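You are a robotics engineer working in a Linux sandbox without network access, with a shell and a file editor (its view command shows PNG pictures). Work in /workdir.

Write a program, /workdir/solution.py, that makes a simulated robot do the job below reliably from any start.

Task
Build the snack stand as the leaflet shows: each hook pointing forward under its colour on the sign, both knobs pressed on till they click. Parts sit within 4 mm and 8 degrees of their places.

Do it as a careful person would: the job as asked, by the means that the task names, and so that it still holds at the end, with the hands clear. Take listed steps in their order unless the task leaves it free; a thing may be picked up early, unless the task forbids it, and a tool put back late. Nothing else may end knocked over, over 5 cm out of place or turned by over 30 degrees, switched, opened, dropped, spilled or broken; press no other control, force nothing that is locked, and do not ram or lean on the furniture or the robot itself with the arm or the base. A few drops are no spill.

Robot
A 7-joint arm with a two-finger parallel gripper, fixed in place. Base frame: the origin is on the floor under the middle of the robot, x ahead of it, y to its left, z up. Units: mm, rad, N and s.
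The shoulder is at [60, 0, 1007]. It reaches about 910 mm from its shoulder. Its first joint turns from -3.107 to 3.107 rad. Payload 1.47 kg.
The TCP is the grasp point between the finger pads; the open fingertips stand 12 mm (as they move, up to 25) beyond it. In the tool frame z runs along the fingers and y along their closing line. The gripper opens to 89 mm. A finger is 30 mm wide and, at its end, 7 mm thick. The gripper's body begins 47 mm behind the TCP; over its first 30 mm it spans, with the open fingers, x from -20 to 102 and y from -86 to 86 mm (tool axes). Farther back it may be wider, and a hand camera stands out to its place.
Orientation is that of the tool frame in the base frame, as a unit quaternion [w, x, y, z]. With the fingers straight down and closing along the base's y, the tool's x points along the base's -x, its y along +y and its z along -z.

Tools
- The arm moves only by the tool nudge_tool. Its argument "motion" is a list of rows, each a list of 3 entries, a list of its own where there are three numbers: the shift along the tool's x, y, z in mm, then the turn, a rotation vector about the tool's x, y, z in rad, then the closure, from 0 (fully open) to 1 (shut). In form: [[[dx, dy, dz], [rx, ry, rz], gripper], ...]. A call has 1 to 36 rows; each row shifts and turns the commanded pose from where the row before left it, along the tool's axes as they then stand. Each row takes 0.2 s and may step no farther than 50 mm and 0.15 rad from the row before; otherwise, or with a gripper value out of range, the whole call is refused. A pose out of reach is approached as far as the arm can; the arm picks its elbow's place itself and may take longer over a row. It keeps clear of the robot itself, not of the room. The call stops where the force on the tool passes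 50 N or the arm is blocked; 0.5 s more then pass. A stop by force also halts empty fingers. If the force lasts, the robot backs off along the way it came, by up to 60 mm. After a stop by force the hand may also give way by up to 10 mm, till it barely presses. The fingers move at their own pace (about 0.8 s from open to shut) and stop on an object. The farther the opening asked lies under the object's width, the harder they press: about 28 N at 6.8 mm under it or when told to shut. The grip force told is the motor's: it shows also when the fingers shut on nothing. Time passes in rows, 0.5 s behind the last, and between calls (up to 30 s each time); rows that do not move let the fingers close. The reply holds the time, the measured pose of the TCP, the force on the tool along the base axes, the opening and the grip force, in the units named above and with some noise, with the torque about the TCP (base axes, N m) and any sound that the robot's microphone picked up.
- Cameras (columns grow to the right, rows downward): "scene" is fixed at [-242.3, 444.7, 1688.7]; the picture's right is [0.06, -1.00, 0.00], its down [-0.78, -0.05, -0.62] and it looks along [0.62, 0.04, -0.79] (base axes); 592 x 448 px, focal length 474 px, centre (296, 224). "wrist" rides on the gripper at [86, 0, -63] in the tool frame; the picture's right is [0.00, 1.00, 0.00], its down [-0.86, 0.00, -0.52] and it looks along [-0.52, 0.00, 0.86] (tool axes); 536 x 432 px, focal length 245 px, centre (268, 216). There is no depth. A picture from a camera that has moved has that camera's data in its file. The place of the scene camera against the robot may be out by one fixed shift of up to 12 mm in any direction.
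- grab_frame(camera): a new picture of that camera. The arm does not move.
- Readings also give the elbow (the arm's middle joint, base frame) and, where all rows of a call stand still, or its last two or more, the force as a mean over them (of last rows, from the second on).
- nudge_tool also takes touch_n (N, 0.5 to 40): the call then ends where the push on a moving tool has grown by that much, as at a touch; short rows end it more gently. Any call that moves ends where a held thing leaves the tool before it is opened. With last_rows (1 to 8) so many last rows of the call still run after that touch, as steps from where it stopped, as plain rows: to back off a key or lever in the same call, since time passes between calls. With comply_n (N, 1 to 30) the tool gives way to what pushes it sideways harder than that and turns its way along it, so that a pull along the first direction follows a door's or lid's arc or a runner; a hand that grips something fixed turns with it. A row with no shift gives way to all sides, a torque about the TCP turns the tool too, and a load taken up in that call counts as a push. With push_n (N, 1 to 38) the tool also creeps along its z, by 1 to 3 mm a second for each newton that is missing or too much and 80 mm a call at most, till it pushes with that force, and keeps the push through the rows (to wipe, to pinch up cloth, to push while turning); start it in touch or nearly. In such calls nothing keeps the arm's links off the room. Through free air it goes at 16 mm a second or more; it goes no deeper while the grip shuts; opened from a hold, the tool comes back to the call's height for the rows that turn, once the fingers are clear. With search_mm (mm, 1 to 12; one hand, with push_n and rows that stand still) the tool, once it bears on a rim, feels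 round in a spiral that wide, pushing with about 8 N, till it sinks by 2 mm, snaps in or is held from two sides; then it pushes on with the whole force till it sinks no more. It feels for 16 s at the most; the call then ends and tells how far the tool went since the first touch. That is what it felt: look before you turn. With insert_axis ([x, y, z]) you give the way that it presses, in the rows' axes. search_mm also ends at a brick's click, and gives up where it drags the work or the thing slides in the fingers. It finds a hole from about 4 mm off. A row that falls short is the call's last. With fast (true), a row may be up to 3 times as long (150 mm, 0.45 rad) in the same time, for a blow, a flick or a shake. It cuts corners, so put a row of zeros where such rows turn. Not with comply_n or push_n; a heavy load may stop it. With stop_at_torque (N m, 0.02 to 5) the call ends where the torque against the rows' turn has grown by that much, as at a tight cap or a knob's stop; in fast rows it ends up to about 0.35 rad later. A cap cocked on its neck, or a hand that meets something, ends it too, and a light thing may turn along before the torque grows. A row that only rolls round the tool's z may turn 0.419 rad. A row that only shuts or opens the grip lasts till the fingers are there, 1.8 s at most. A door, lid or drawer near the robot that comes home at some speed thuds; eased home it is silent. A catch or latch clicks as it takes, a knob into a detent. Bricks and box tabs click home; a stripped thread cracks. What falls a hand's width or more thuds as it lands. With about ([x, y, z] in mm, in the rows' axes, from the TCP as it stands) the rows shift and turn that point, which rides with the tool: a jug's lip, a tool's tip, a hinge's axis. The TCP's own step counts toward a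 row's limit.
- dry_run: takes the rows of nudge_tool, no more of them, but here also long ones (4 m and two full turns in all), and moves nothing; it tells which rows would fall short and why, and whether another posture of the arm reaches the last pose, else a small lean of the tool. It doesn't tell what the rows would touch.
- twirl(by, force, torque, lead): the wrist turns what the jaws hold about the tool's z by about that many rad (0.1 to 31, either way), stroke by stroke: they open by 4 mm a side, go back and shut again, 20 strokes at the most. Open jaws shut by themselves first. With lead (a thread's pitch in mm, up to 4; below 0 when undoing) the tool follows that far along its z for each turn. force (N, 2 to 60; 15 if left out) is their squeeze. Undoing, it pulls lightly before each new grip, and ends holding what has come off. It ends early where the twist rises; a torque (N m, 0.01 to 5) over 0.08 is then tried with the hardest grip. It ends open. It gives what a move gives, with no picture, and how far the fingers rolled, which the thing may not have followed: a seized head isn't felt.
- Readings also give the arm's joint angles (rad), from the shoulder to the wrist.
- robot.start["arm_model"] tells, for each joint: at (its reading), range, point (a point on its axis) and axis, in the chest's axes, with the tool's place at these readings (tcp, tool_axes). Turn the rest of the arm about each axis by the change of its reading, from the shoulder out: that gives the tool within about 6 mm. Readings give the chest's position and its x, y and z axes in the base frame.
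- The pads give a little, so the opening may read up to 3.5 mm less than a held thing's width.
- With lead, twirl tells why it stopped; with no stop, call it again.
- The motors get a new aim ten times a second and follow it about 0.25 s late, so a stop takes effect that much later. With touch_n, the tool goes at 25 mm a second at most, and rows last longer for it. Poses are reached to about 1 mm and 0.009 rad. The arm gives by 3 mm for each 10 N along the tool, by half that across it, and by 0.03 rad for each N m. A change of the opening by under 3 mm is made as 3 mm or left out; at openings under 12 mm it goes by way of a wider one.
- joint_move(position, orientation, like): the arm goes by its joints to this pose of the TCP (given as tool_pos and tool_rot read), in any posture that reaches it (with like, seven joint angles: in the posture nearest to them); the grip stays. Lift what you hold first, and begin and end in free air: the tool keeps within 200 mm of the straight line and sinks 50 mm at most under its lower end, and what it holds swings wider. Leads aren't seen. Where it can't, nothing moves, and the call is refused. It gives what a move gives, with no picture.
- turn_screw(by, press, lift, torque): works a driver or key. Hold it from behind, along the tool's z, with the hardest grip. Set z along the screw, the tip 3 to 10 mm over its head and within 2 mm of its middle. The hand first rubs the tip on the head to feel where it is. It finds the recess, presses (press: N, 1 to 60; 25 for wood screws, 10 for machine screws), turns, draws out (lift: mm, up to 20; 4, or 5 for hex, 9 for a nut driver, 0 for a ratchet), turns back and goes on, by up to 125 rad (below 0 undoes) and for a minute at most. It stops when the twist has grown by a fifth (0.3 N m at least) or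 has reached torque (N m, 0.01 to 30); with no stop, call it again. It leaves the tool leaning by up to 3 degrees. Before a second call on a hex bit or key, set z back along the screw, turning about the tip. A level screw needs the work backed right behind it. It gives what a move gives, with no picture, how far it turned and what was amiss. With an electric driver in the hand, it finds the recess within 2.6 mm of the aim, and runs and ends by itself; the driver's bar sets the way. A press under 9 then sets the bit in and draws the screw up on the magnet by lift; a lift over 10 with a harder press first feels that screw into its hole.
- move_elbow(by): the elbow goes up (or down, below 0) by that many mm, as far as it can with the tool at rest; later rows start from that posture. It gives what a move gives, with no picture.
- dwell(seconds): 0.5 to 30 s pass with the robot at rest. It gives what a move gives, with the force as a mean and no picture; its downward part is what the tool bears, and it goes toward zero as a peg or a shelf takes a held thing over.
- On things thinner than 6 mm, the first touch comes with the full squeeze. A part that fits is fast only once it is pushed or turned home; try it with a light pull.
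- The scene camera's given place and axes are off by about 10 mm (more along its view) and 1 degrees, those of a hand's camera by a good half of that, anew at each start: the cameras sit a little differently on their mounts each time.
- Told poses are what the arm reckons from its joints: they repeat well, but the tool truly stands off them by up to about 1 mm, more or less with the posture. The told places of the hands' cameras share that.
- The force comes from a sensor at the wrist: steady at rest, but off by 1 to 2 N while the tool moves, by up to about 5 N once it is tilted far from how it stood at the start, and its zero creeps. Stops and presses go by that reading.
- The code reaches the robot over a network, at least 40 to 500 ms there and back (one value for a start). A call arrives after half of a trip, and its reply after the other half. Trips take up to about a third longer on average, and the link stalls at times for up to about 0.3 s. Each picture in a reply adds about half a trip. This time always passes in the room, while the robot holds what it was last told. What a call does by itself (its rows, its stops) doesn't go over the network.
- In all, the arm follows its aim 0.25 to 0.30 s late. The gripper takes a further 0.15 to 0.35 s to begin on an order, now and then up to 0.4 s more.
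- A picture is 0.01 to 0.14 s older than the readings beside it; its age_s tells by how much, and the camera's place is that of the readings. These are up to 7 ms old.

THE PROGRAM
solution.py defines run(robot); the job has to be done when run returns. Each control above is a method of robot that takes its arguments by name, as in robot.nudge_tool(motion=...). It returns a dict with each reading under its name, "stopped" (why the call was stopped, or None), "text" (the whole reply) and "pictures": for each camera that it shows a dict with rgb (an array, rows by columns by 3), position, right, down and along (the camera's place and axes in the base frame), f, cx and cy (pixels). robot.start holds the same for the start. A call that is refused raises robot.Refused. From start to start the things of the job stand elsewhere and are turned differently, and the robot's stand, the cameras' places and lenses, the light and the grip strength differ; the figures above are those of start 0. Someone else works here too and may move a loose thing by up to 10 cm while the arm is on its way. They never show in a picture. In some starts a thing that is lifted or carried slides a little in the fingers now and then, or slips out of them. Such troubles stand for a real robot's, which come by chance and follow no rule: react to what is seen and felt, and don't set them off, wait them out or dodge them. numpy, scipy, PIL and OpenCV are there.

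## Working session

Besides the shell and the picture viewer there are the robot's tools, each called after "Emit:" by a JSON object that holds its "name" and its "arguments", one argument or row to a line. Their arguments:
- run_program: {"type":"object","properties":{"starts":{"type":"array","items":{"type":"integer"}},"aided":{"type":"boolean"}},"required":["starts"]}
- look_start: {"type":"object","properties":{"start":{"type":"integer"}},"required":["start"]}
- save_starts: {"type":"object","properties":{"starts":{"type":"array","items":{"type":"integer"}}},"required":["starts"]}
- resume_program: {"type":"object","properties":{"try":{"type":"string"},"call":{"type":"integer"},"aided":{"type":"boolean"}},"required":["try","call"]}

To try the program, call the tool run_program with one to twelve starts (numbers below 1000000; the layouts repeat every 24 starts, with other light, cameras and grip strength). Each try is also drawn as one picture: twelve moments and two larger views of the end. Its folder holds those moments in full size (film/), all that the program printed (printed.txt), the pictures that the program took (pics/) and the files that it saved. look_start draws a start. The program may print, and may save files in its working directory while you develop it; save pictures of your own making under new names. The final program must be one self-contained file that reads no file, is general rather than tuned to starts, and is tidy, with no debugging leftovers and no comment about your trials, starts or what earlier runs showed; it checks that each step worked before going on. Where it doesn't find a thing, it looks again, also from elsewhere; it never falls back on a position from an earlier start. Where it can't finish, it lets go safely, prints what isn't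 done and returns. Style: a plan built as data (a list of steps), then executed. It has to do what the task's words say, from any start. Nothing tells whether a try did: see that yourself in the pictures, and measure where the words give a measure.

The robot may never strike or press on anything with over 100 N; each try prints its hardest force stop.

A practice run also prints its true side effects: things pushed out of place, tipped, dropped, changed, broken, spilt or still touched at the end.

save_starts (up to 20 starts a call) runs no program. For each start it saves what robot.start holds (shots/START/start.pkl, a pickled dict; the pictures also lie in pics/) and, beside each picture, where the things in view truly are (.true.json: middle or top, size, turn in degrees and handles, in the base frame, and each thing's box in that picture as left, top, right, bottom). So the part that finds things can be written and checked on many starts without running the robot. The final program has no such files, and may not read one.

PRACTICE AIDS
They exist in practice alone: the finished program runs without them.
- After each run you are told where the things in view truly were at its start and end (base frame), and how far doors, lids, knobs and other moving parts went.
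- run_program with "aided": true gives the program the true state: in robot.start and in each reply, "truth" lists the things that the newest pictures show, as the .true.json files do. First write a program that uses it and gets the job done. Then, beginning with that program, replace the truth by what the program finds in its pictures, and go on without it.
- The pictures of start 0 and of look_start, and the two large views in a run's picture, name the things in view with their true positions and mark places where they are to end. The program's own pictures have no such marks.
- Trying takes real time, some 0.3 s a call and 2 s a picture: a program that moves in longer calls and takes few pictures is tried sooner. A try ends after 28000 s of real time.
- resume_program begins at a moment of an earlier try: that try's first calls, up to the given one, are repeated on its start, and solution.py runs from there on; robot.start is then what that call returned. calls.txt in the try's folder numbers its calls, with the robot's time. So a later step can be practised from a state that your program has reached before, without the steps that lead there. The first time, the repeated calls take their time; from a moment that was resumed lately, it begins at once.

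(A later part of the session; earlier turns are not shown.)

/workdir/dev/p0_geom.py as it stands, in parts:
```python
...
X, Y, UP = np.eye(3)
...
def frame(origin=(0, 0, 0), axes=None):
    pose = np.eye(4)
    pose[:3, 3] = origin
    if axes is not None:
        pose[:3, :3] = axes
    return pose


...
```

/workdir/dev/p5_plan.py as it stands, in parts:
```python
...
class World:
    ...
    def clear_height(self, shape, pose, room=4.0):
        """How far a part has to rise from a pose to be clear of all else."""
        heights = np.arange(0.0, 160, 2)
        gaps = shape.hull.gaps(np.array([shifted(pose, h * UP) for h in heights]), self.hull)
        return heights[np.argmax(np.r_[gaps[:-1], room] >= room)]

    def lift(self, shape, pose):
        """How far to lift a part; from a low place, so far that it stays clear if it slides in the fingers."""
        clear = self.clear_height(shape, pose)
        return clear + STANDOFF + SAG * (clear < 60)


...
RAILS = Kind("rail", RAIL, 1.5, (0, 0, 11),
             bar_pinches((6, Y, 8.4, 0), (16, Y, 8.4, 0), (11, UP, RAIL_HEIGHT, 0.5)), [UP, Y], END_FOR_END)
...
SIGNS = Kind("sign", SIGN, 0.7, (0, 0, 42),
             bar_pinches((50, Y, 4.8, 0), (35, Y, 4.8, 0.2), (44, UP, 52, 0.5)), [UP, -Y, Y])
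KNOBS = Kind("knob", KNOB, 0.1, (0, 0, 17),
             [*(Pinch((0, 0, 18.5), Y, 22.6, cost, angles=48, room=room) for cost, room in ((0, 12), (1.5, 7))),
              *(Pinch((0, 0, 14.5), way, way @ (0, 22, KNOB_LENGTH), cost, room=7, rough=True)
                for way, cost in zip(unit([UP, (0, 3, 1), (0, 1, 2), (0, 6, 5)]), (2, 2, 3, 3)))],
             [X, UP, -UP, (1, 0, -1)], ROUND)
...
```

```bash
cd /workdir/dev; cat t_plan.py; echo -----; cat t_fall.py; echo ----; cat trace.py; echo ----; cat t2.sh; cat build.sh; echo ---; cat inject.py; echo; cat env.py
```

```text
exec(open('/workdir/dev/env.py').read())
def setup(n,flip=0):
    B=true_board(n); T=truth_of(n)
    fixed=[Body(LEAFLET,B@shifted(LEAFLET_AT,[{17:2.4,22:15,5:-21,6:21}.get(n,0),{17:-2.6}.get(n,0),0]))]
    parts=[(POSTS,Body(POST,B@frame(a))) for a in POSTS_KEPT]
    for t in T:
        if t['name']=='hook rail': parts.append((RAILS,Body(RAIL,frame([*t['centre'][:2],t['centre'][2]-11],turn(UP*math.radians(t['yaw']))))))
    parts+=[(HOOKS,Body(HOOK,B@frame(HOOKS_KEPT[k]))) for k in (2,0,1)]+[(SIGNS,Body(SIGN,B@frame(SIGN_KEPT)))]
    for t in T:
        if t['name']=='end knob':
            A=turn(UP*(math.radians(t['yaw'])+flip))@turn(Y*math.radians(t['tilt'])); parts.append((KNOBS,Body(KNOB,frame(np.array(t['centre'])+.3*UP-A[:,2]*14,A))))
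    seats=[(x,STAND_Y,POST_SEAT) for x in SIDES]+[(0,STAND_Y,RAIL_SEAT)]+[(x,STAND_Y,HOOK_SEAT) for x in FIELDS]+[(0,STAND_Y,SIGN_SEAT)]+[(x,STAND_Y,KNOB_SEAT) for x in SIDES]
    return B,fixed,parts,seats
def desc(B,tool):
    t=inverse(B)@tool; lr=lean_and_roll(tool)
    return f"{t[:3,3].round().astype(int).tolist()} tilt {tilt_of(tool):.2f} roll {lr[3]-bearing_of(B[:3,1]):.1f} s={strain(tool):.1f}"
def show(B,kind,p,tr,W,tag=''):
    put=tr.goal@tr.grip
    r0,r1=W.clear_height(kind.shape,p)+10,W.clear_height(kind.shape,tr.goal)+10
    hull=hand_hull(tr.pinch.width,tr.pinch.width)+kind.shape.hull.at(inverse(tr.grip))
    r=route(shifted(tr.take,r0*UP),shifted(put,r1*UP),hull,W)
    print(f"   {tag}{kind.name} c={tr.cost:.1f} {tr.pinch.point if kind is not KNOBS else (tr.pinch.room,tr.pinch.across.round(1).tolist())} | {desc(B,tr.take)} | {desc(B,put)} route {None if r is None else len(r)}")
if __name__=='__main__':
  for n in map(int,sys.argv[1:]):
    B,fixed,parts,seats=setup(n%100,math.pi*(n>=100)); print('START',n,len(parts),B[:3,3].round())
    later=World(B,fixed+[Body(k.shape,B@frame(s)) for (k,_),s in zip(parts,seats) if k is not KNOBS])
    for (kind,p),seat in list(zip(parts,seats))[7:]:
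        goals=B@frame(seat)@kind.twins
        if not (np.abs(apply(inverse(B),p.middle)[:2])<BOARD_HALF-22).all() or best_transfer(kind,p.pose,goals,later).cost>7:
            W=World(B,fixed+[q for _,q in parts if q is not p]); d=best_detour(kind,p.pose,goals,W,later)
            if d.goal is None: print('   EARLY NONE',rel(B,p.pose))
            else: show(B,kind,p.pose,d,W,'early '); p.pose=d.goal
    for (kind,p),seat in zip(parts,seats):
        if kind is KNOBS or (kind in (RAILS,SIGNS) and n<100):
            W=World(B,fixed+[q for _,q in parts if q is not p]); goals=B@frame(seat)@kind.twins
            for _ in range(3):
                tr=best_transfer(kind,p.pose,goals,W)
                if tr.cost>7:
                    d=best_detour(kind,p.pose,goals,W,W,[goals@spin(math.pi)])
                    if d.cost<tr.cost: show(B,kind,p.pose,d,W,'detour '); p.pose=d.goal; continue
                if tr.goal is None: print('   NONE',kind.name,rel(B,p.pose))
                elif tr.cost>1.5: show(B,kind,p.pose,tr,W)
                break
        p.pose=B@frame(seat)
        if kind is KNOBS:
            t=pressing_pose(apply(p.pose,30*UP),World(B,fixed+[q for _,q in parts if q is not p])); print('      press',t is not None and desc(B,t))
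-----
"""t_fall.py seed count kinds...: can the planner recover parts from random fallen poses?"""
exec(open('/workdir/dev/t_plan.py').read().split("if __name__")[0])
import time,pickle
def case(seed,name):
    r=np.random.default_rng(seed); n=int(r.choice([0,1,2,5,6,7,12,17,22,23]))
    B,fixed,parts,seats=setup(n)
    ks=[k for k,(kind,_) in enumerate(parts) if kind.name==name]; k=int(r.choice(ks)); kind,p=parts[k]
    start=apply(inverse(B),p.middle)
    for (_,q),s in zip(parts[:k],seats): q.pose=B@frame(s)
    W=World(B,fixed+[q for _,q in parts if q is not p])
    while True:
        at=start+r.random()*(np.array(seats[k])+[0,-30,0]-start); sp={'post':90,'rail':40,'sign':50,'hook':55,'knob':90}[name]
        at=np.r_[at[:2]+sp*r.normal(size=2),0]
        if at[1]<-170 or at[1]>240 or abs(at[0])>520: continue
        rest=kind.rests[r.integers(len(kind.rests))]
        if name=='sign': rest=kind.rests[r.integers(1,3)]
        if name=='knob' and r.random()<.5: rest=kind.rests[0]
        pose=W.grounded(kind.shape,B@frame(at)@spin(r.random()*7)@rest)
        ps=W.propped(kind.shape,pose)
        if ps and (ps[0] is pose and kind.shape.hull.gaps(pose,W.things)[0]>-1 or ps[0] is not pose and name!='knob' and norm(rotvec(inverse(pose)@ps[0]))<.45): break
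    return n,B,kind,ps[0],np.concatenate([B@frame(np.add(seats[k],h*UP))@kind.twins for h in sorted({0,25*(name=='sign')})]),W,ps[0] is not pose
if __name__=='__main__':
  for seed in range(int(sys.argv[1]),int(sys.argv[1])+int(sys.argv[2])):
    for name in sys.argv[3:]:
        n,B,kind,pose,goals,W,lean=case(seed,name); t=time.time(); txt=f"{name} seed {seed} n={n} at {apply(inverse(B),apply(pose,kind.shape.middle)).round().tolist()} up {pose[2,:3].round(2).tolist()} {'lean' if lean else ''}:"
        for hop in range(6):
            tr=best_transfer(kind,pose,goals,W)
            if tr.cost>AWKWARD:
                d=best_detour(kind,pose,goals,W,W,[goals@spin(math.pi)])
                if d.cost<tr.cost: txt+=f" via({d.cost:.0f},{d.pinch.point},{'R' if d.pinch.rough else ''})"; pose=d.goal; continue
            txt+=' NOGRIP' if tr.goal is None else f' ok {tr.cost:.1f}'; break
        else: txt+=' LOOP'
        print(txt,f'{time.time()-t:.0f}s',flush=True)
----


# ---- dev tracing
_run=run
def _rel(job,p):
    d=inverse(job.board.pose)@p; return f"{d[:3,3].round(1).tolist()} {(rotvec(d)*1000).round().astype(int).tolist()}"
_names={'post':'stand post','rail':'hook rail','hook':'packet hook','sign':'snack sign','knob':'end knob'}
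def _truth(job,part,pose):
    T=[t for t in (job.arm.robot.truth or []) if t['name']==_names[part.kind.name]]
    if not T or pose is None: return ''
    m=apply(pose,part.shape.middle); t=min(T,key=lambda t:norm(m-t['centre']))
    return f"| est-true {(job.board.pose[:3,:3].T@(m-t['centre'])).round(1).tolist()} true {apply(inverse(job.board.pose),t['centre']).round().tolist()} yaw {t['yaw']} tilt {t['tilt']}"
def _wrap(cls,name,after,before=None):
    f=getattr(cls,name)
    def g(self,*a,**k):
        if before: before(self,*a,**k)
        r=f(self,*a,**k)
        if after: after(self,r,*a,**k)
        return r
    setattr(cls,name,g)
def _state(job,tag):
    _pk.dump(dict(board=job.board.pose,foot=job.foot.pose,leaflet=job.leaflet.pose,mount=job.arm.mount.pose,lens=job.arm.lens,parts=[(p.kind.name,p.pose,p.held) for p in job.parts],views=[[v.n for v in p.views] for p in job.parts],overview=[v.n for v in job.overview],tag=tag,step=getattr(job,'step',None),closure=job.arm.closure,filled=[s.filled for s in job.seats],hues=[s.hue for s in job.seats]),open(f's{job.arm.robot.n:03d}_{tag}.pkl','wb'))
_wrap(Arm,'look',lambda a,v:setattr(v,'n',a.robot.n))
_wrap(Job,'find_board',lambda j,r,v,*a:print('BOARD',j.board.pose[:3,3],'yaw %.4f'%bearing_of(j.board.pose[:3,0]),'support %.2f'%support(v,Body(SETTING,j.board.pose))[0]))
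_wrap(Job,'calibrate',lambda j,r,v,*a:print('CAL',j.board.pose[:3,3],'yaw %.4f'%bearing_of(j.board.pose[:3,0]),'mount',j.arm.mount.pose[:3,3],rotvec(j.arm.mount.pose)*1000,'support %.2f'%r))
_wrap(Job,'survey',lambda j,r:(print('LEAFLET',_rel(j,j.leaflet.pose),'lens',j.arm.lens[:3,3]),_state(j,'survey')))
_wrap(Job,'identify',lambda j,r,p:(print('IDENT',p.kind.name,r,_rel(j,p.pose),[round(float(support([v],p,j.others(p))[0]),2) for v in p.views],_truth(j,p,p.pose)),_state(j,'ident')))
_wrap(Job,'refit',lambda j,r,p,v,*a:print('      refit',p.kind.name,'%.2f/%d'%r,_rel(j,p.pose)))
_wrap(Job,'refit_held',lambda j,r,p:(print('HELD',p.kind.name,'off %.1f'%r[1],'vs grip',(p.pose@j.grasp.grip)[:3,3],rotvec(p.pose@j.grasp.grip)*1000,'%.2f/%d'%support([r[0]],p,j.others(p)),_truth(j,p,r[0].tool@p.pose)),_state(j,'held')))
_wrap(Job,'misplacement',lambda j,r,over,v:over and print('MISPLACED',[(j.board.pose[:3,:3].T@(apply(r@j.place(s),q)-apply(j.place(s),q)))[:2].round(1).tolist() for s,q in over]))
_wrap(Job,'lower',lambda j,r,p,g,rise:print('LOWERED left %.1f of %.0f'%(r,rise),_rel(j,j.arm.pose@p.pose)))
_wrap(Job,'pick',None,lambda j,p,t:print('PICK',p.kind.name,'cost %.1f'%t.cost,t.pinch.point,'spot',apply(inverse(t.grip),t.pinch.point).round().tolist(),'tilt %.2f -> %.2f'%(tilt_of(t.take),tilt_of(t.goal@t.grip)),'goal',_rel(j,t.goal)))
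_wrap(Job,'find_leaflet',lambda j,r,v:print('LEAFLET',_rel(j,j.leaflet.pose),support(v,j.leaflet,[j.board])))
_wrap(Job,'follow',lambda j,r,b,*a:r and print('FOLLOWED','foot' if b is j.foot else 'board',b.pose[:3,3],_rel(j,j.foot.pose)))
_wrap(Job,'go_home',None,lambda j:print('HOME twist %.1f'%j.arm.twist))
_wrap(Job,'read_sign',lambda j,r:print('HUES',[s.hue and round(s.hue,2) for s in j.seats]))
_mk=make_plan
def make_plan(seats):
    plan=_mk(seats)
    for st in plan:
        def act(job,*a,st=st,f=st.act):
            job.step=st.what; print('=====',st.what,'call',job.arm.robot.n,'cpu %.0f'%_time.process_time())
            if job.arm.lens is not None: _state(job,'step')
            return f(job,*a)
        st.act=act
    return plan
_print=print
def print(*a,**k):
    with open('trace.txt','a') as f: _print(*a,file=f)
    if a and not str(a[0]).startswith((' ','BOARD','CAL','LEAF','IDENT','HELD','MISPL','LOWER','PICK','HUE','HOME','=====')): _print(*a)
def run(robot):
    try: _run(Spy(robot))
    except Exception:
        import traceback; print(traceback.format_exc())
----
#!/bin/bash
/workdir/dev/tr.sh "$1" "$2" ${3:-20} 400 | sed -e 's/ q=\[[^]]*\]//; s/ ez=[0-9]*//; s/ t=[0-9.]*//' | cut -c1-${4:-170}
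#!/bin/bash
# build.sh [extra files]: dev build with tracing;  build.sh final: the plain program
cd /workdir/dev
if [ "$1" = final ]; then cat p[0-9]_*.py > ../solution.py; else cat p[0-9]_*.py debug.py trace.py "$@" > ../solution.py; fi
python3 -c "exec(open('../solution.py').read())"
---

# ---- dev only: lets go of parts in mid-carry, to practise the recovery
_INJ=dict(kinds={'post':.5,'rail':1,'hook':.5,'sign':1,'knob':.6},salt=1)
_inj=dict(left=None,seen=set(),rng=None,width=0)
def _armed(job,r,part,t):
    if _inj['rng'] is None: _inj['rng']=np.random.default_rng(int(abs(job.board.pose[0,3])*1000)+_INJ['salt'])
    _inj['left']=None
    if id(part) not in _inj['seen']:
        _inj['seen'].add(id(part))
        if _inj['rng'].random()<_INJ['kinds'].get(part.kind.name,0):
            way=norm((t.goal@t.grip-t.take)[:3,3])/30
            _inj['left']=int(_inj['rng'].random()*(way+2)); _inj['width']=t.pinch.width
_wrap(Job,'pick',_armed)
_wrap(Job,'let_go',None,lambda *a:_inj.update(left=None))
_rr=Arm.run_rows
def _run_rows(arm,poses,**o):
    k=_inj['left']
    if k is None or o: return _rr(arm,poses,**o)
    if k>=len(poses):
        _inj['left']=k-len(poses); return _rr(arm,poses,**o)
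    _inj['left']=None; poses=list(poses[:k+3]); poses+=[poses[-1]]*(k+5-len(poses))
    steps=[inverse(a)@b for a,b in zip([arm.aim,*poses],poses)]
    rows=[[s[:3,3].tolist(),rotvec(s).tolist(),1.0 if i<k else 1-(_inj['width']+30)/FULL_OPENING] for i,s in enumerate(steps)][-36:]
    arm.note(arm.robot.nudge_tool(motion=rows)); arm.closure=0.5; arm.set_opening(0)
    raise Trouble('INJECTED drop')
Arm.run_rows=_run_rows

for f in sorted(__import__('glob').glob('/workdir/dev/p[0-9]_*.py'))+['/workdir/dev/tools.py']: exec(compile(open(f).read(),f,'exec'))
```

```bash
cd /workdir/dev; sed -i 's/World(B,/World(B,B,/g' t_plan.py t_fall.py t_edge.py; python3 - <<'E'
s=open('t_plan.py').read()
s=s.replace("r0,r1=W.clear_height(kind.shape,p)+10,","r0,r1=W.lift(kind.shape,p),")
s=s.replace("if kind is KNOBS or (kind in (RAILS,SIGNS) and n<100):","if kind is KNOBS or n<100:")
s=s.replace("goals=B@frame(seat)@kind.twins\n            for _","goals=np.concatenate([B@frame(np.add(seat,h*UP))@kind.twins for h in sorted({0,dict(sign=25,post=18,rail=18).get(kind.name,0)})])\n            for _")
s=s.replace("elif tr.cost>1.5:","elif tr.cost>2.5:")
open('t_plan.py','w').write(s)
s=open('t_fall.py').read()
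s=s.replace("25*(name=='sign')","dict(sign=25,post=18,rail=18).get(name,0)")
open('t_fall.py','w').write(s)
E
export OMP_NUM_THREADS=1; (time python3 t_plan.py 0 1 7 10 11 13 > /tmp/a.txt 2>&1) 2>&1 | grep real & python3 t_plan.py 15 16 20 21 2 3 > /tmp/b.txt 2>&1; wait; cat /tmp/a.txt /tmp/b.txt | cut -c1-200
```

```text
real	0m40.614s
START 0 9 [392. 435. 749.]
   early knob c=3.9 (12, [0.0, 1.0, 0.0]) | [86, -52, 26] tilt 0.00 roll 0.1 s=0.0 | [-4, -80, 29] tilt 0.00 roll 1.6 s=0.0 route 1
   rail c=3.0 (45, 0, 16) | [-303, -24, 31] tilt 0.26 roll -1.4 s=0.3 | [-41, 100, 197] tilt 0.26 roll 1.6 s=0.1 route 2
      press [-122, 90, 303] tilt 1.54 roll 0.3 s=0.1
   knob c=2.6 (12, [0.0, 1.0, 0.0]) | [141, -47, 26] tilt 0.00 roll 0.2 s=0.0 | [123, 85, 283] tilt 1.57 roll -0.1 s=0.3 route 2
      press [124, 89, 303] tilt 1.54 roll -0.1 s=0.2
START 1 9 [428. 400. 749.]
   early knob c=3.9 (12, [0.0, 1.0, 0.0]) | [-2, -148, 26] tilt 0.00 roll 0.1 s=0.0 | [5, -80, 29] tilt 0.00 roll 1.6 s=0.0 route 1
   rail c=3.0 (45, 0, 16) | [-304, -81, 33] tilt 0.52 roll -1.5 s=0.6 | [-43, 100, 199] tilt 0.52 roll 1.6 s=0.2 route 2
      press [-122, 90, 303] tilt 1.54 roll 0.3 s=0.1
   knob c=3.4 (12, [0.0, 1.0, 0.0]) | [77, -136, 26] tilt 0.00 roll -0.3 s=0.0 | [139, 94, 283] tilt 1.57 roll -2.0 s=1.3 route 2
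      press [124, 89, 303] tilt 1.54 roll -0.1 s=0.2
START 7 9 [392. 364. 749.]
   early knob c=4.0 (12, [0.0, 1.0, 0.0]) | [-134, -144, 26] tilt 0.00 roll -0.4 s=0.0 | [-103, -77, 29] tilt 0.00 roll 0.8 s=0.0 route 1
   knob c=2.7 (12, [0.0, 1.0, 0.0]) | [61, -72, 26] tilt 0.00 roll -1.5 s=0.0 | [-121, 85, 283] tilt 1.57 roll 0.3 s=0.4 route 3
      press [-122, 90, 303] tilt 1.54 roll 0.3 s=0.2
      press [124, 89, 303] tilt 1.54 roll -0.1 s=0.3
START 10 9 [428. 400. 749.]
   rail c=2.7 (-45, 0, 16) | [-380, -122, 31] tilt 0.26 roll 1.9 s=0.1 | [-41, 100, 197] tilt 0.26 roll 1.6 s=0.1 route 2
   knob c=3.2 (12, [0.0, 1.0, 0.0]) | [73, -51, 29] tilt 0.13 roll -1.3 s=0.0 | [-120, 82, 283] tilt 1.57 roll 0.3 s=0.3 route 3
      press [-122, 90, 303] tilt 1.54 roll 0.3 s=0.1
   knob c=2.5 (12, [0.0, 1.0, 0.0]) | [-110, -116, 26] tilt 0.00 roll 1.2 s=0.0 | [123, 85, 283] tilt 1.57 roll -0.1 s=0.3 route 2
      press [124, 89, 303] tilt 1.54 roll -0.1 s=0.2
START 11 9 [428. 400. 749.]
   rail c=2.7 (-45, 0, 16) | [-392, -126, 31] tilt 0.26 roll 1.4 s=0.1 | [-41, 100, 197] tilt 0.26 roll 1.6 s=0.1 route 2
   knob c=2.5 (12, [0.0, 1.0, 0.0]) | [210, -115, 26] tilt 0.00 roll -1.9 s=0.0 | [-121, 85, 283] tilt 1.57 roll 0.3 s=0.3 route 2
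      press [-122, 90, 303] tilt 1.54 roll 0.3 s=0.1
   knob c=2.5 (12, [0.0, 1.0, 0.0]) | [263, -67, 26] tilt 0.00 roll -1.3 s=0.0 | [123, 85, 283] tilt 1.57 roll -0.1 s=0.3 route 2
      press [124, 89, 303] tilt 1.54 roll -0.1 s=0.2
START 13 9 [428. 400. 749.]
   rail c=2.7 (-45, 0, 16) | [-369, -9, 31] tilt 0.26 roll 1.7 s=0.1 | [-41, 100, 197] tilt 0.26 roll 1.6 s=0.1 route 2
   knob c=2.6 (12, [0.0, 1.0, 0.0]) | [111, -109, 26] tilt 0.00 roll 1.7 s=0.1 | [-121, 85, 283] tilt 1.57 roll 0.3 s=0.3 route 2
      press [-122, 90, 303] tilt 1.54 roll 0.3 s=0.1
   knob c=2.5 (12, [0.0, 1.0, 0.0]) | [172, -118, 26] tilt 0.00 roll -0.1 s=0.0 | [123, 85, 283] tilt 1.57 roll -0.1 s=0.3 route 2
      press [124, 89, 303] tilt 1.54 roll -0.1 s=0.2
START 15 9 [392. 364. 749.]
   knob c=3.2 (12, [0.0, 1.0, 0.0]) | [47, -112, 28] tilt 0.13 roll -2.6 s=0.5 | [-121, 83, 285] tilt 1.44 roll 0.3 s=0.1 route 2
      press [-122, 90, 303] tilt 1.54 roll 0.3 s=0.2
   knob c=3.2 (12, [0.0, 1.0, 0.0]) | [-115, -121, 28] tilt 0.13 roll -2.2 s=0.4 | [123, 83, 285] tilt 1.44 roll -0.1 s=0.1 route 2
      press [124, 89, 303] tilt 1.54 roll -0.1 s=0.3
START 16 9 [357. 400. 749.]
   knob c=3.0 (12, [0.0, 1.0, 0.0]) | [-82, -112, 28] tilt 0.13 roll -2.0 s=0.3 | [-121, 83, 285] tilt 1.44 roll 0.3 s=0.1 route 2
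      press [-122, 90, 303] tilt 1.54 roll 0.3 s=0.2
   knob c=2.8 (12, [0.0, 1.0, 0.0]) | [139, -111, 28] tilt 0.13 roll 0.4 s=0.0 | [123, 83, 285] tilt 1.44 roll -0.1 s=0.1 route 3
      press [124, 89, 303] tilt 1.54 roll -0.1 s=0.3
START 20 9 [428. 400. 749.]
   rail c=2.7 (-45, 0, 16) | [-385, -127, 31] tilt 0.26 roll 2.1 s=0.1 | [-41, 100, 197] tilt 0.26 roll 1.6 s=0.1 route 2
   knob c=3.5 (12, [0.0, 1.0, 0.0]) | [161, -95, 26] tilt 0.00 roll -0.3 s=0.0 | [-138, 92, 283] tilt 1.57 roll 2.1 s=1.4 route 3
      press [-122, 90, 303] tilt 1.54 roll 0.3 s=0.1
   knob c=2.5 (12, [0.0, 1.0, 0.0]) | [259, -105, 26] tilt 0.00 roll -0.4 s=0.0 | [123, 85, 283] tilt 1.57 roll -0.1 s=0.3 route 2
      press [124, 89, 303] tilt 1.54 roll -0.1 s=0.2
START 21 9 [428. 400. 749.]
   rail c=2.7 (-45, 0, 16) | [-330, -47, 31] tilt 0.26 roll 0.6 s=0.0 | [-41, 100, 197] tilt 0.26 roll 1.6 s=0.1 route 2
   knob c=2.5 (12, [0.0, 1.0, 0.0]) | [117, -90, 26] tilt 0.00 roll -1.6 s=0.0 | [-121, 85, 283] tilt 1.57 roll 0.3 s=0.3 route 2
      press [-122, 90, 303] tilt 1.54 roll 0.3 s=0.1
   knob c=3.4 (12, [0.0, 1.0, 0.0]) | [171, -103, 28] tilt 0.13 roll -3.1 s=0.7 | [123, 83, 285] tilt 1.44 roll -0.1 s=0.1 route 2
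      press [124, 89, 303] tilt 1.54 roll -0.1 s=0.2
START 2 9 [435. -70. 749.]
   early knob c=5.4 (12, [0.0, 1.0, 0.0]) | [186, -163, 26] tilt 0.00 roll -0.6 s=0.1 | [-4, -80, 29] tilt 0.00 roll -1.6 s=0.3 route 1
   knob c=3.8 (12, [0.0, 1.0, 0.0]) | [-73, -110, 28] tilt 0.13 roll 0.1 s=0.4 | [-142, 102, 285] tilt 1.44 roll -1.7 s=0.9 route 3
      press [-118, 92, 303] tilt 1.54 roll 0.7 s=0.8
   knob c=3.1 (12, [0.0, 1.0, 0.0]) | [-12, -80, 29] tilt 0.00 roll -1.6 s=0.3 | [140, 96, 283] tilt 1.57 roll -1.8 s=0.8 route 3
      press [121, 90, 303] tilt 1.54 roll -0.3 s=0.6
START 3 9 [392. 364. 749.]
   NONE rail ([-334.0, 97.2, 0.0], [0, 0, 35])
   knob c=2.7 (12, [0.0, 1.0, 0.0]) | [135, -102, 26] tilt 0.00 roll -1.2 s=0.0 | [-121, 85, 283] tilt 1.57 roll 0.3 s=0.4 route 2
      press [-122, 90, 303] tilt 1.54 roll 0.3 s=0.2
   knob c=3.1 (12, [0.0, 1.0, 0.0]) | [82, -89, 28] tilt 0.13 roll -2.6 s=0.4 | [123, 83, 285] tilt 1.44 roll -0.1 s=0.1 route 2
      press [124, 89, 303] tilt 1.54 roll -0.1 s=0.3
```

```bash
cd /workdir/dev; ./build.sh
```

```text
(no output)
```

Emit:
{"name": "run_program", "arguments": {
  "starts": [7,10,11,13,15,16,20,21],
  "aided": true
}}

```text
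start 7: the program ran to its end; ended at 817 s after 432 calls; force stops 0; side effects: none; picture: runs/023_start7/film.png
truly, at the start (base frame, mm): stand post middle [633.0, 279.0, 880.0], turned -45.0 degrees; stand post middle [696.0, 216.0, 880.0], turned -45.0 degrees; packet hook middle [636.0, 84.0, 778.0], turned -45.0 degrees; packet hook middle [523.0, 197.0, 778.0], turned -45.0 degrees; packet hook middle [579.0, 141.0, 778.0], turned -45.0 degrees; hook rail middle [92.0, 595.0, 760.0], turned -23.0 degrees; snack sign middle [226.0, 615.0, 784.0], turned -45.0 degrees; end knob middle [376.0, 277.0, 760.0], turned -40.0 degrees; end knob middle [192.0, 355.0, 760.0], turned 23.0 degrees; grey work board middle [392.0, 364.0, 761.0], turned -45.0 degrees; stand foot middle [433.0, 405.0, 768.0], turned -45.0 degrees
truly, at the end (base frame, mm): stand post middle [375.0, 523.0, 886.0], turned -15.0 degrees; stand post middle [551.0, 347.0, 886.0], turned -29.0 degrees; packet hook middle [375.0, 457.0, 932.0], turned -45.0 degrees; packet hook middle [429.0, 403.0, 932.0], turned -45.0 degrees; packet hook middle [486.0, 346.0, 932.0], turned -45.0 degrees; hook rail middle [463.0, 434.0, 926.0], turned -45.0 degrees; snack sign middle [463.0, 435.0, 972.0], turned -45.0 degrees; end knob middle [551.0, 347.0, 1022.0], turned -131.0 degrees; end knob middle [375.0, 523.0, 1022.0], turned -157.0 degrees; grey work board middle [392.0, 364.0, 761.0], turned -45.0 degrees; stand foot middle [433.0, 405.0, 768.0], turned -45.0 degrees
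truly, parts that move: left curtain slides from 0 (shut) to 806 (open) mm: 644.6 at the start, 644.6 to 644.6 on the way, 644.6 at the end
secure the knobs: stopped in row 15: the held thing left the tool; the commanded pose is now the measured one
the stand is built

start 10: the program ran to its end; ended at 750 s after 414 calls; force stops 0; side effects: none; picture: runs/023_start10/film.png
truly, at the start (base frame, mm): stand post middle [668.0, 315.0, 880.0], turned -45.0 degrees; stand post middle [732.0, 251.0, 880.0], turned -45.0 degrees; packet hook middle [671.0, 120.0, 778.0], turned -45.0 degrees; packet hook middle [558.0, 233.0, 778.0], turned -45.0 degrees; packet hook middle [614.0, 176.0, 778.0], turned -45.0 degrees; hook rail middle [110.0, 565.0, 760.0], turned 155.0 degrees; snack sign middle [262.0, 651.0, 784.0], turned -45.0 degrees; end knob middle [435.0, 320.0, 760.0], turned -31.0 degrees; end knob middle [273.0, 385.0, 760.0], turned 115.0 degrees; grey work board middle [428.0, 400.0, 761.0], turned -45.0 degrees; stand foot middle [468.0, 440.0, 768.0], turned -45.0 degrees
truly, at the end (base frame, mm): stand post middle [410.0, 559.0, 886.0], turned -15.0 degrees; stand post middle [587.0, 382.0, 886.0], turned -30.0 degrees; packet hook middle [412.0, 491.0, 931.0], turned -45.0 degrees; packet hook middle [466.0, 437.0, 931.0], turned -45.0 degrees; packet hook middle [521.0, 382.0, 931.0], turned -45.0 degrees; hook rail middle [499.0, 470.0, 926.0], turned 135.0 degrees; snack sign middle [498.0, 471.0, 972.0], turned -45.0 degrees; end knob middle [587.0, 382.0, 1022.0], turned -108.0 degrees; end knob middle [410.0, 559.0, 1022.0], turned -131.0 degrees; grey work board middle [428.0, 400.0, 761.0], turned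 -45.0 degrees; stand foot middle [468.0, 440.0, 768.0], turned -45.0 degrees
truly, parts that move: left curtain slides from 0 (shut) to 806 (open) mm: 644.6 at the start, 644.6 to 644.6 on the way, 644.6 at the end
the stand is built

start 11: the program ran to its end; ended at 762 s after 406 calls; force stops 0; side effects: none; picture: runs/023_start11/film.png
truly, at the start (base frame, mm): stand post middle [668.0, 315.0, 880.0], turned -45.0 degrees; stand post middle [732.0, 251.0, 880.0], turned -45.0 degrees; packet hook middle [671.0, 120.0, 778.0], turned -45.0 degrees; packet hook middle [558.0, 233.0, 778.0], turned -45.0 degrees; packet hook middle [615.0, 176.0, 778.0], turned -45.0 degrees; hook rail middle [87.0, 555.0, 760.0], turned -52.0 degrees; snack sign middle [262.0, 651.0, 784.0], turned -45.0 degrees; end knob middle [490.0, 180.0, 760.0], turned -65.0 degrees; end knob middle [556.0, 172.0, 760.0], turned -31.0 degrees
truly, at the end (base frame, mm): stand post middle [410.0, 559.0, 886.0], turned -15.0 degrees; stand post middle [587.0, 382.0, 886.0], turned -30.0 degrees; packet hook middle [410.0, 493.0, 931.0], turned -45.0 degrees; packet hook middle [466.0, 438.0, 931.0], turned -45.0 degrees; packet hook middle [522.0, 381.0, 931.0], turned -45.0 degrees; hook rail middle [499.0, 470.0, 926.0], turned -45.0 degrees; snack sign middle [499.0, 471.0, 972.0], turned -45.0 degrees; end knob middle [587.0, 382.0, 1022.0], turned -132.0 degrees; end knob middle [410.0, 559.0, 1022.0], turned -108.0 degrees; grey work board middle [428.0, 400.0, 761.0], turned -45.0 degrees; stand foot middle [468.0, 440.0, 768.0], turned -45.0 degrees
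truly, parts that move: left curtain slides from 0 (shut) to 806 (open) mm: 644.6 at the start, 644.6 to 644.6 on the way, 644.6 at the end
the stand is built

start 13: the program ran to its end; ended at 827 s after 443 calls; force stops 0; side effects: none; picture: runs/023_start13/film.png
truly, at the start (base frame, mm): stand post middle [668.0, 315.0, 880.0], turned -45.0 degrees; stand post middle [732.0, 251.0, 880.0], turned -45.0 degrees; packet hook middle [671.0, 120.0, 778.0], turned -45.0 degrees; packet hook middle [558.0, 233.0, 778.0], turned -45.0 degrees; packet hook middle [615.0, 176.0, 778.0], turned -45.0 degrees; hook rail middle [193.0, 629.0, 760.0], turned 143.0 degrees; snack sign middle [262.0, 651.0, 784.0], turned -45.0 degrees; end knob middle [438.0, 237.0, 760.0], turned 140.0 degrees; end knob middle [457.0, 188.0, 760.0], turned 38.0 degrees
truly, at the end (base frame, mm): stand post middle [410.0, 558.0, 886.0], turned -15.0 degrees; stand post middle [587.0, 382.0, 886.0], turned -32.0 degrees; packet hook middle [410.0, 494.0, 931.0], turned -45.0 degrees; packet hook middle [466.0, 438.0, 931.0], turned -45.0 degrees; packet hook middle [522.0, 383.0, 933.0], turned -45.0 degrees; hook rail middle [499.0, 471.0, 926.0], turned 135.0 degrees; snack sign middle [498.0, 470.0, 972.0], turned -45.0 degrees; end knob middle [410.0, 558.0, 1022.0], turned 52.0 degrees; end knob middle [587.0, 382.0, 1022.0], turned -55.0 degrees; grey work board middle [428.0, 400.0, 761.0], turned -45.0 degrees; stand foot middle [468.0, 440.0, 768.0], turned -45.0 degrees
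truly, parts that move: left curtain slides from 0 (shut) to 806 (open) mm: 644.6 at the start, 644.6 to 644.6 on the way, 644.6 at the end
fit the left knob: stopped in row 8: the held thing left the tool; the commanded pose is now the measured one
the stand is built

start 15: the program ran to its end; ended at 1057 s after 495 calls; force stops 0; side effects: none; picture: runs/023_start15/film.png
truly, at the start (base frame, mm): stand post middle [633.0, 279.0, 880.0], turned -45.0 degrees; stand post middle [696.0, 216.0, 880.0], turned -45.0 degrees; packet hook middle [636.0, 84.0, 778.0], turned -45.0 degrees; packet hook middle [523.0, 197.0, 778.0], turned -45.0 degrees; packet hook middle [579.0, 141.0, 778.0], turned -45.0 degrees; hook rail middle [130.0, 542.0, 760.0], turned -25.0 degrees; snack sign middle [226.0, 615.0, 784.0], turned -45.0 degrees; end knob middle [350.0, 265.0, 760.0], turned -105.0 degrees; end knob middle [223.0, 374.0, 760.0], turned -80.0 degrees; grey work board middle [392.0, 364.0, 761.0], turned -45.0 degrees
truly, at the end (base frame, mm): stand post middle [375.0, 524.0, 886.0], turned -7.0 degrees; stand post middle [551.0, 347.0, 886.0], turned -28.0 degrees; packet hook middle [376.0, 458.0, 931.0], turned -45.0 degrees; packet hook middle [431.0, 403.0, 931.0], turned -45.0 degrees; packet hook middle [487.0, 347.0, 932.0], turned -45.0 degrees; hook rail middle [463.0, 435.0, 926.0], turned -45.0 degrees; snack sign middle [463.0, 435.0, 972.0], turned -45.0 degrees; end knob middle [551.0, 347.0, 1022.0], turned -132.0 degrees; end knob middle [375.0, 524.0, 1022.0], turned 176.0 degrees; grey work board middle [392.0, 364.0, 761.0], turned -45.0 degrees; stand foot middle [433.0, 405.0, 768.0], turned -45.0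 degrees
truly, parts that move: left curtain slides from 0 (shut) to 806 (open) mm: 644.6 at the start, 644.6 to 644.6 on the way, 644.6 at the end
fit the rail: stopped in row 11: the held thing left the tool; the commanded pose is now the measured one
fit the sign: stopped in row 13: the held thing left the tool; the commanded pose is now the measured one
fit the left knob: the knob is not where it was
the stand is built

start 16: the program ran to its end; ended at 1081 s after 505 calls; force stops 0; side effects: none; picture: runs/023_start16/film.png
truly, at the start (base frame, mm): stand post middle [597.0, 315.0, 880.0], turned -45.0 degrees; stand post middle [661.0, 251.0, 880.0], turned -45.0 degrees; packet hook middle [600.0, 120.0, 778.0], turned -45.0 degrees; packet hook middle [487.0, 233.0, 778.0], turned -45.0 degrees; packet hook middle [544.0, 176.0, 778.0], turned -45.0 degrees; hook rail middle [90.0, 617.0, 760.0], turned -55.0 degrees; snack sign middle [191.0, 651.0, 784.0], turned -45.0 degrees; end knob middle [215.0, 391.0, 760.0], turned -70.0 degrees; end knob middle [372.0, 210.0, 760.0], turned 70.0 degrees; grey work board middle [357.0, 400.0, 761.0], turned -45.0 degrees; stand foot middle [398.0, 440.0, 768.0], turned -45.0 degrees
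truly, at the end (base frame, mm): stand post middle [339.0, 559.0, 886.0], turned -16.0 degrees; stand post middle [516.0, 382.0, 886.0], turned -28.0 degrees; packet hook middle [340.0, 493.0, 932.0], turned -45.0 degrees; packet hook middle [396.0, 438.0, 932.0], turned -45.0 degrees; packet hook middle [450.0, 383.0, 933.0], turned -45.0 degrees; hook rail middle [428.0, 470.0, 926.0], turned -45.0 degrees; snack sign middle [427.0, 471.0, 972.0], turned -45.0 degrees; end knob middle [516.0, 382.0, 1022.0], turned 138.0 degrees; end knob middle [339.0, 559.0, 1022.0], turned 1.0 degrees; grey work board middle [357.0, 400.0, 761.0], turned -45.0 degrees; stand foot middle [398.0, 440.0, 768.0], turned -45.0 degrees
truly, parts that move: left curtain slides from 0 (shut) to 806 (open) mm: 644.6 at the start, 644.6 to 644.6 on the way, 644.6 at the end
fit the left knob: stopped in row 28: the held thing left the tool; the commanded pose is now the measured one
fit the left knob: stopped in row 8: the held thing left the tool; the commanded pose is now the measured one
fit the right knob: stopped in row 7: the held thing left the tool; the commanded pose is now the measured one
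the stand is built

start 20: the program ran to its end; ended at 938 s after 430 calls; force stops 0; side effects: none; picture: runs/023_start20/film.png
truly, at the start (base frame, mm): stand post middle [668.0, 315.0, 880.0], turned -45.0 degrees; stand post middle [732.0, 251.0, 880.0], turned -45.0 degrees; packet hook middle [671.0, 120.0, 778.0], turned -45.0 degrees; packet hook middle [558.0, 233.0, 778.0], turned -45.0 degrees; packet hook middle [615.0, 176.0, 778.0], turned -45.0 degrees; hook rail middle [105.0, 571.0, 760.0], turned 164.0 degrees; snack sign middle [262.0, 651.0, 784.0], turned -45.0 degrees; end knob middle [485.0, 224.0, 760.0], turned -152.0 degrees; end knob middle [526.0, 138.0, 760.0], turned 23.0 degrees
truly, at the end (base frame, mm): stand post middle [410.0, 559.0, 886.0], turned -15.0 degrees; stand post middle [587.0, 382.0, 886.0], turned -29.0 degrees; packet hook middle [411.0, 493.0, 931.0], turned -45.0 degrees; packet hook middle [465.0, 439.0, 931.0], turned -45.0 degrees; packet hook middle [519.0, 384.0, 931.0], turned -45.0 degrees; hook rail middle [498.0, 471.0, 926.0], turned 135.0 degrees; snack sign middle [498.0, 470.0, 972.0], turned -45.0 degrees; end knob middle [587.0, 382.0, 1022.0], turned -154.0 degrees; end knob middle [410.0, 558.0, 1022.0], turned 175.0 degrees; grey work board middle [428.0, 400.0, 761.0], turned -45.0 degrees; stand foot middle [468.0, 440.0, 768.0], turned -45.0 degrees
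truly, parts that move: left curtain slides from 0 (shut) to 806 (open) mm: 644.6 at the start, 644.6 to 644.6 on the way, 644.6 at the end
fit the right knob: the arm fell short
the stand is built

start 21: the program ran to its end; ended at 1129 s after 562 calls; force stops 0; side effects: none; picture: runs/023_start21/film.png
truly, at the start (base frame, mm): stand post middle [668.0, 315.0, 880.0], turned -45.0 degrees; stand post middle [732.0, 251.0, 880.0], turned -45.0 degrees; packet hook middle [671.0, 120.0, 778.0], turned -45.0 degrees; packet hook middle [558.0, 233.0, 778.0], turned -45.0 degrees; packet hook middle [615.0, 176.0, 778.0], turned -45.0 degrees; hook rail middle [155.0, 559.0, 760.0], turned -98.0 degrees; snack sign middle [262.0, 651.0, 784.0], turned -45.0 degrees; end knob middle [439.0, 262.0, 760.0], turned -49.0 degrees; end knob middle [485.0, 216.0, 760.0], turned -132.0 degrees
truly, at the end (base frame, mm): stand post middle [410.0, 559.0, 886.0], turned -17.0 degrees; stand post middle [587.0, 382.0, 886.0], turned -35.0 degrees; packet hook middle [632.0, 158.0, 778.0], turned -45.0 degrees; packet hook middle [558.0, 233.0, 778.0], turned -45.0 degrees; packet hook middle [614.0, 176.0, 778.0], turned -45.0 degrees; hook rail middle [498.0, 470.0, 926.0], turned -45.0 degrees; snack sign middle [262.0, 651.0, 784.0], turned -45.0 degrees; end knob middle [440.0, 264.0, 760.0], turned 39.0 degrees; end knob middle [487.0, 215.0, 760.0], turned -43.0 degrees; grey work board middle [428.0, 400.0, 761.0], turned -45.0 degrees; stand foot middle [468.0, 440.0, 768.0], turned -45.0 degrees
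truly, parts that move: left curtain slides from 0 (shut) to 806 (open) mm: 644.6 at the start, 644.6 to 644.6 on the way, 644.6 at the end
fit the right post: the post does not go in
fit the left hook: stopped in row 4: the held thing left the tool; the commanded pose is now the measured one
fit the left hook: a hook is not found
fit the left hook: a hook is not found
not done: fit the left hook, fit the middle hook, fit the right hook, check the hooks, fit the sign, fit the left knob, press the left knob on, fit the right knob, press the right knob on, check the stand
```

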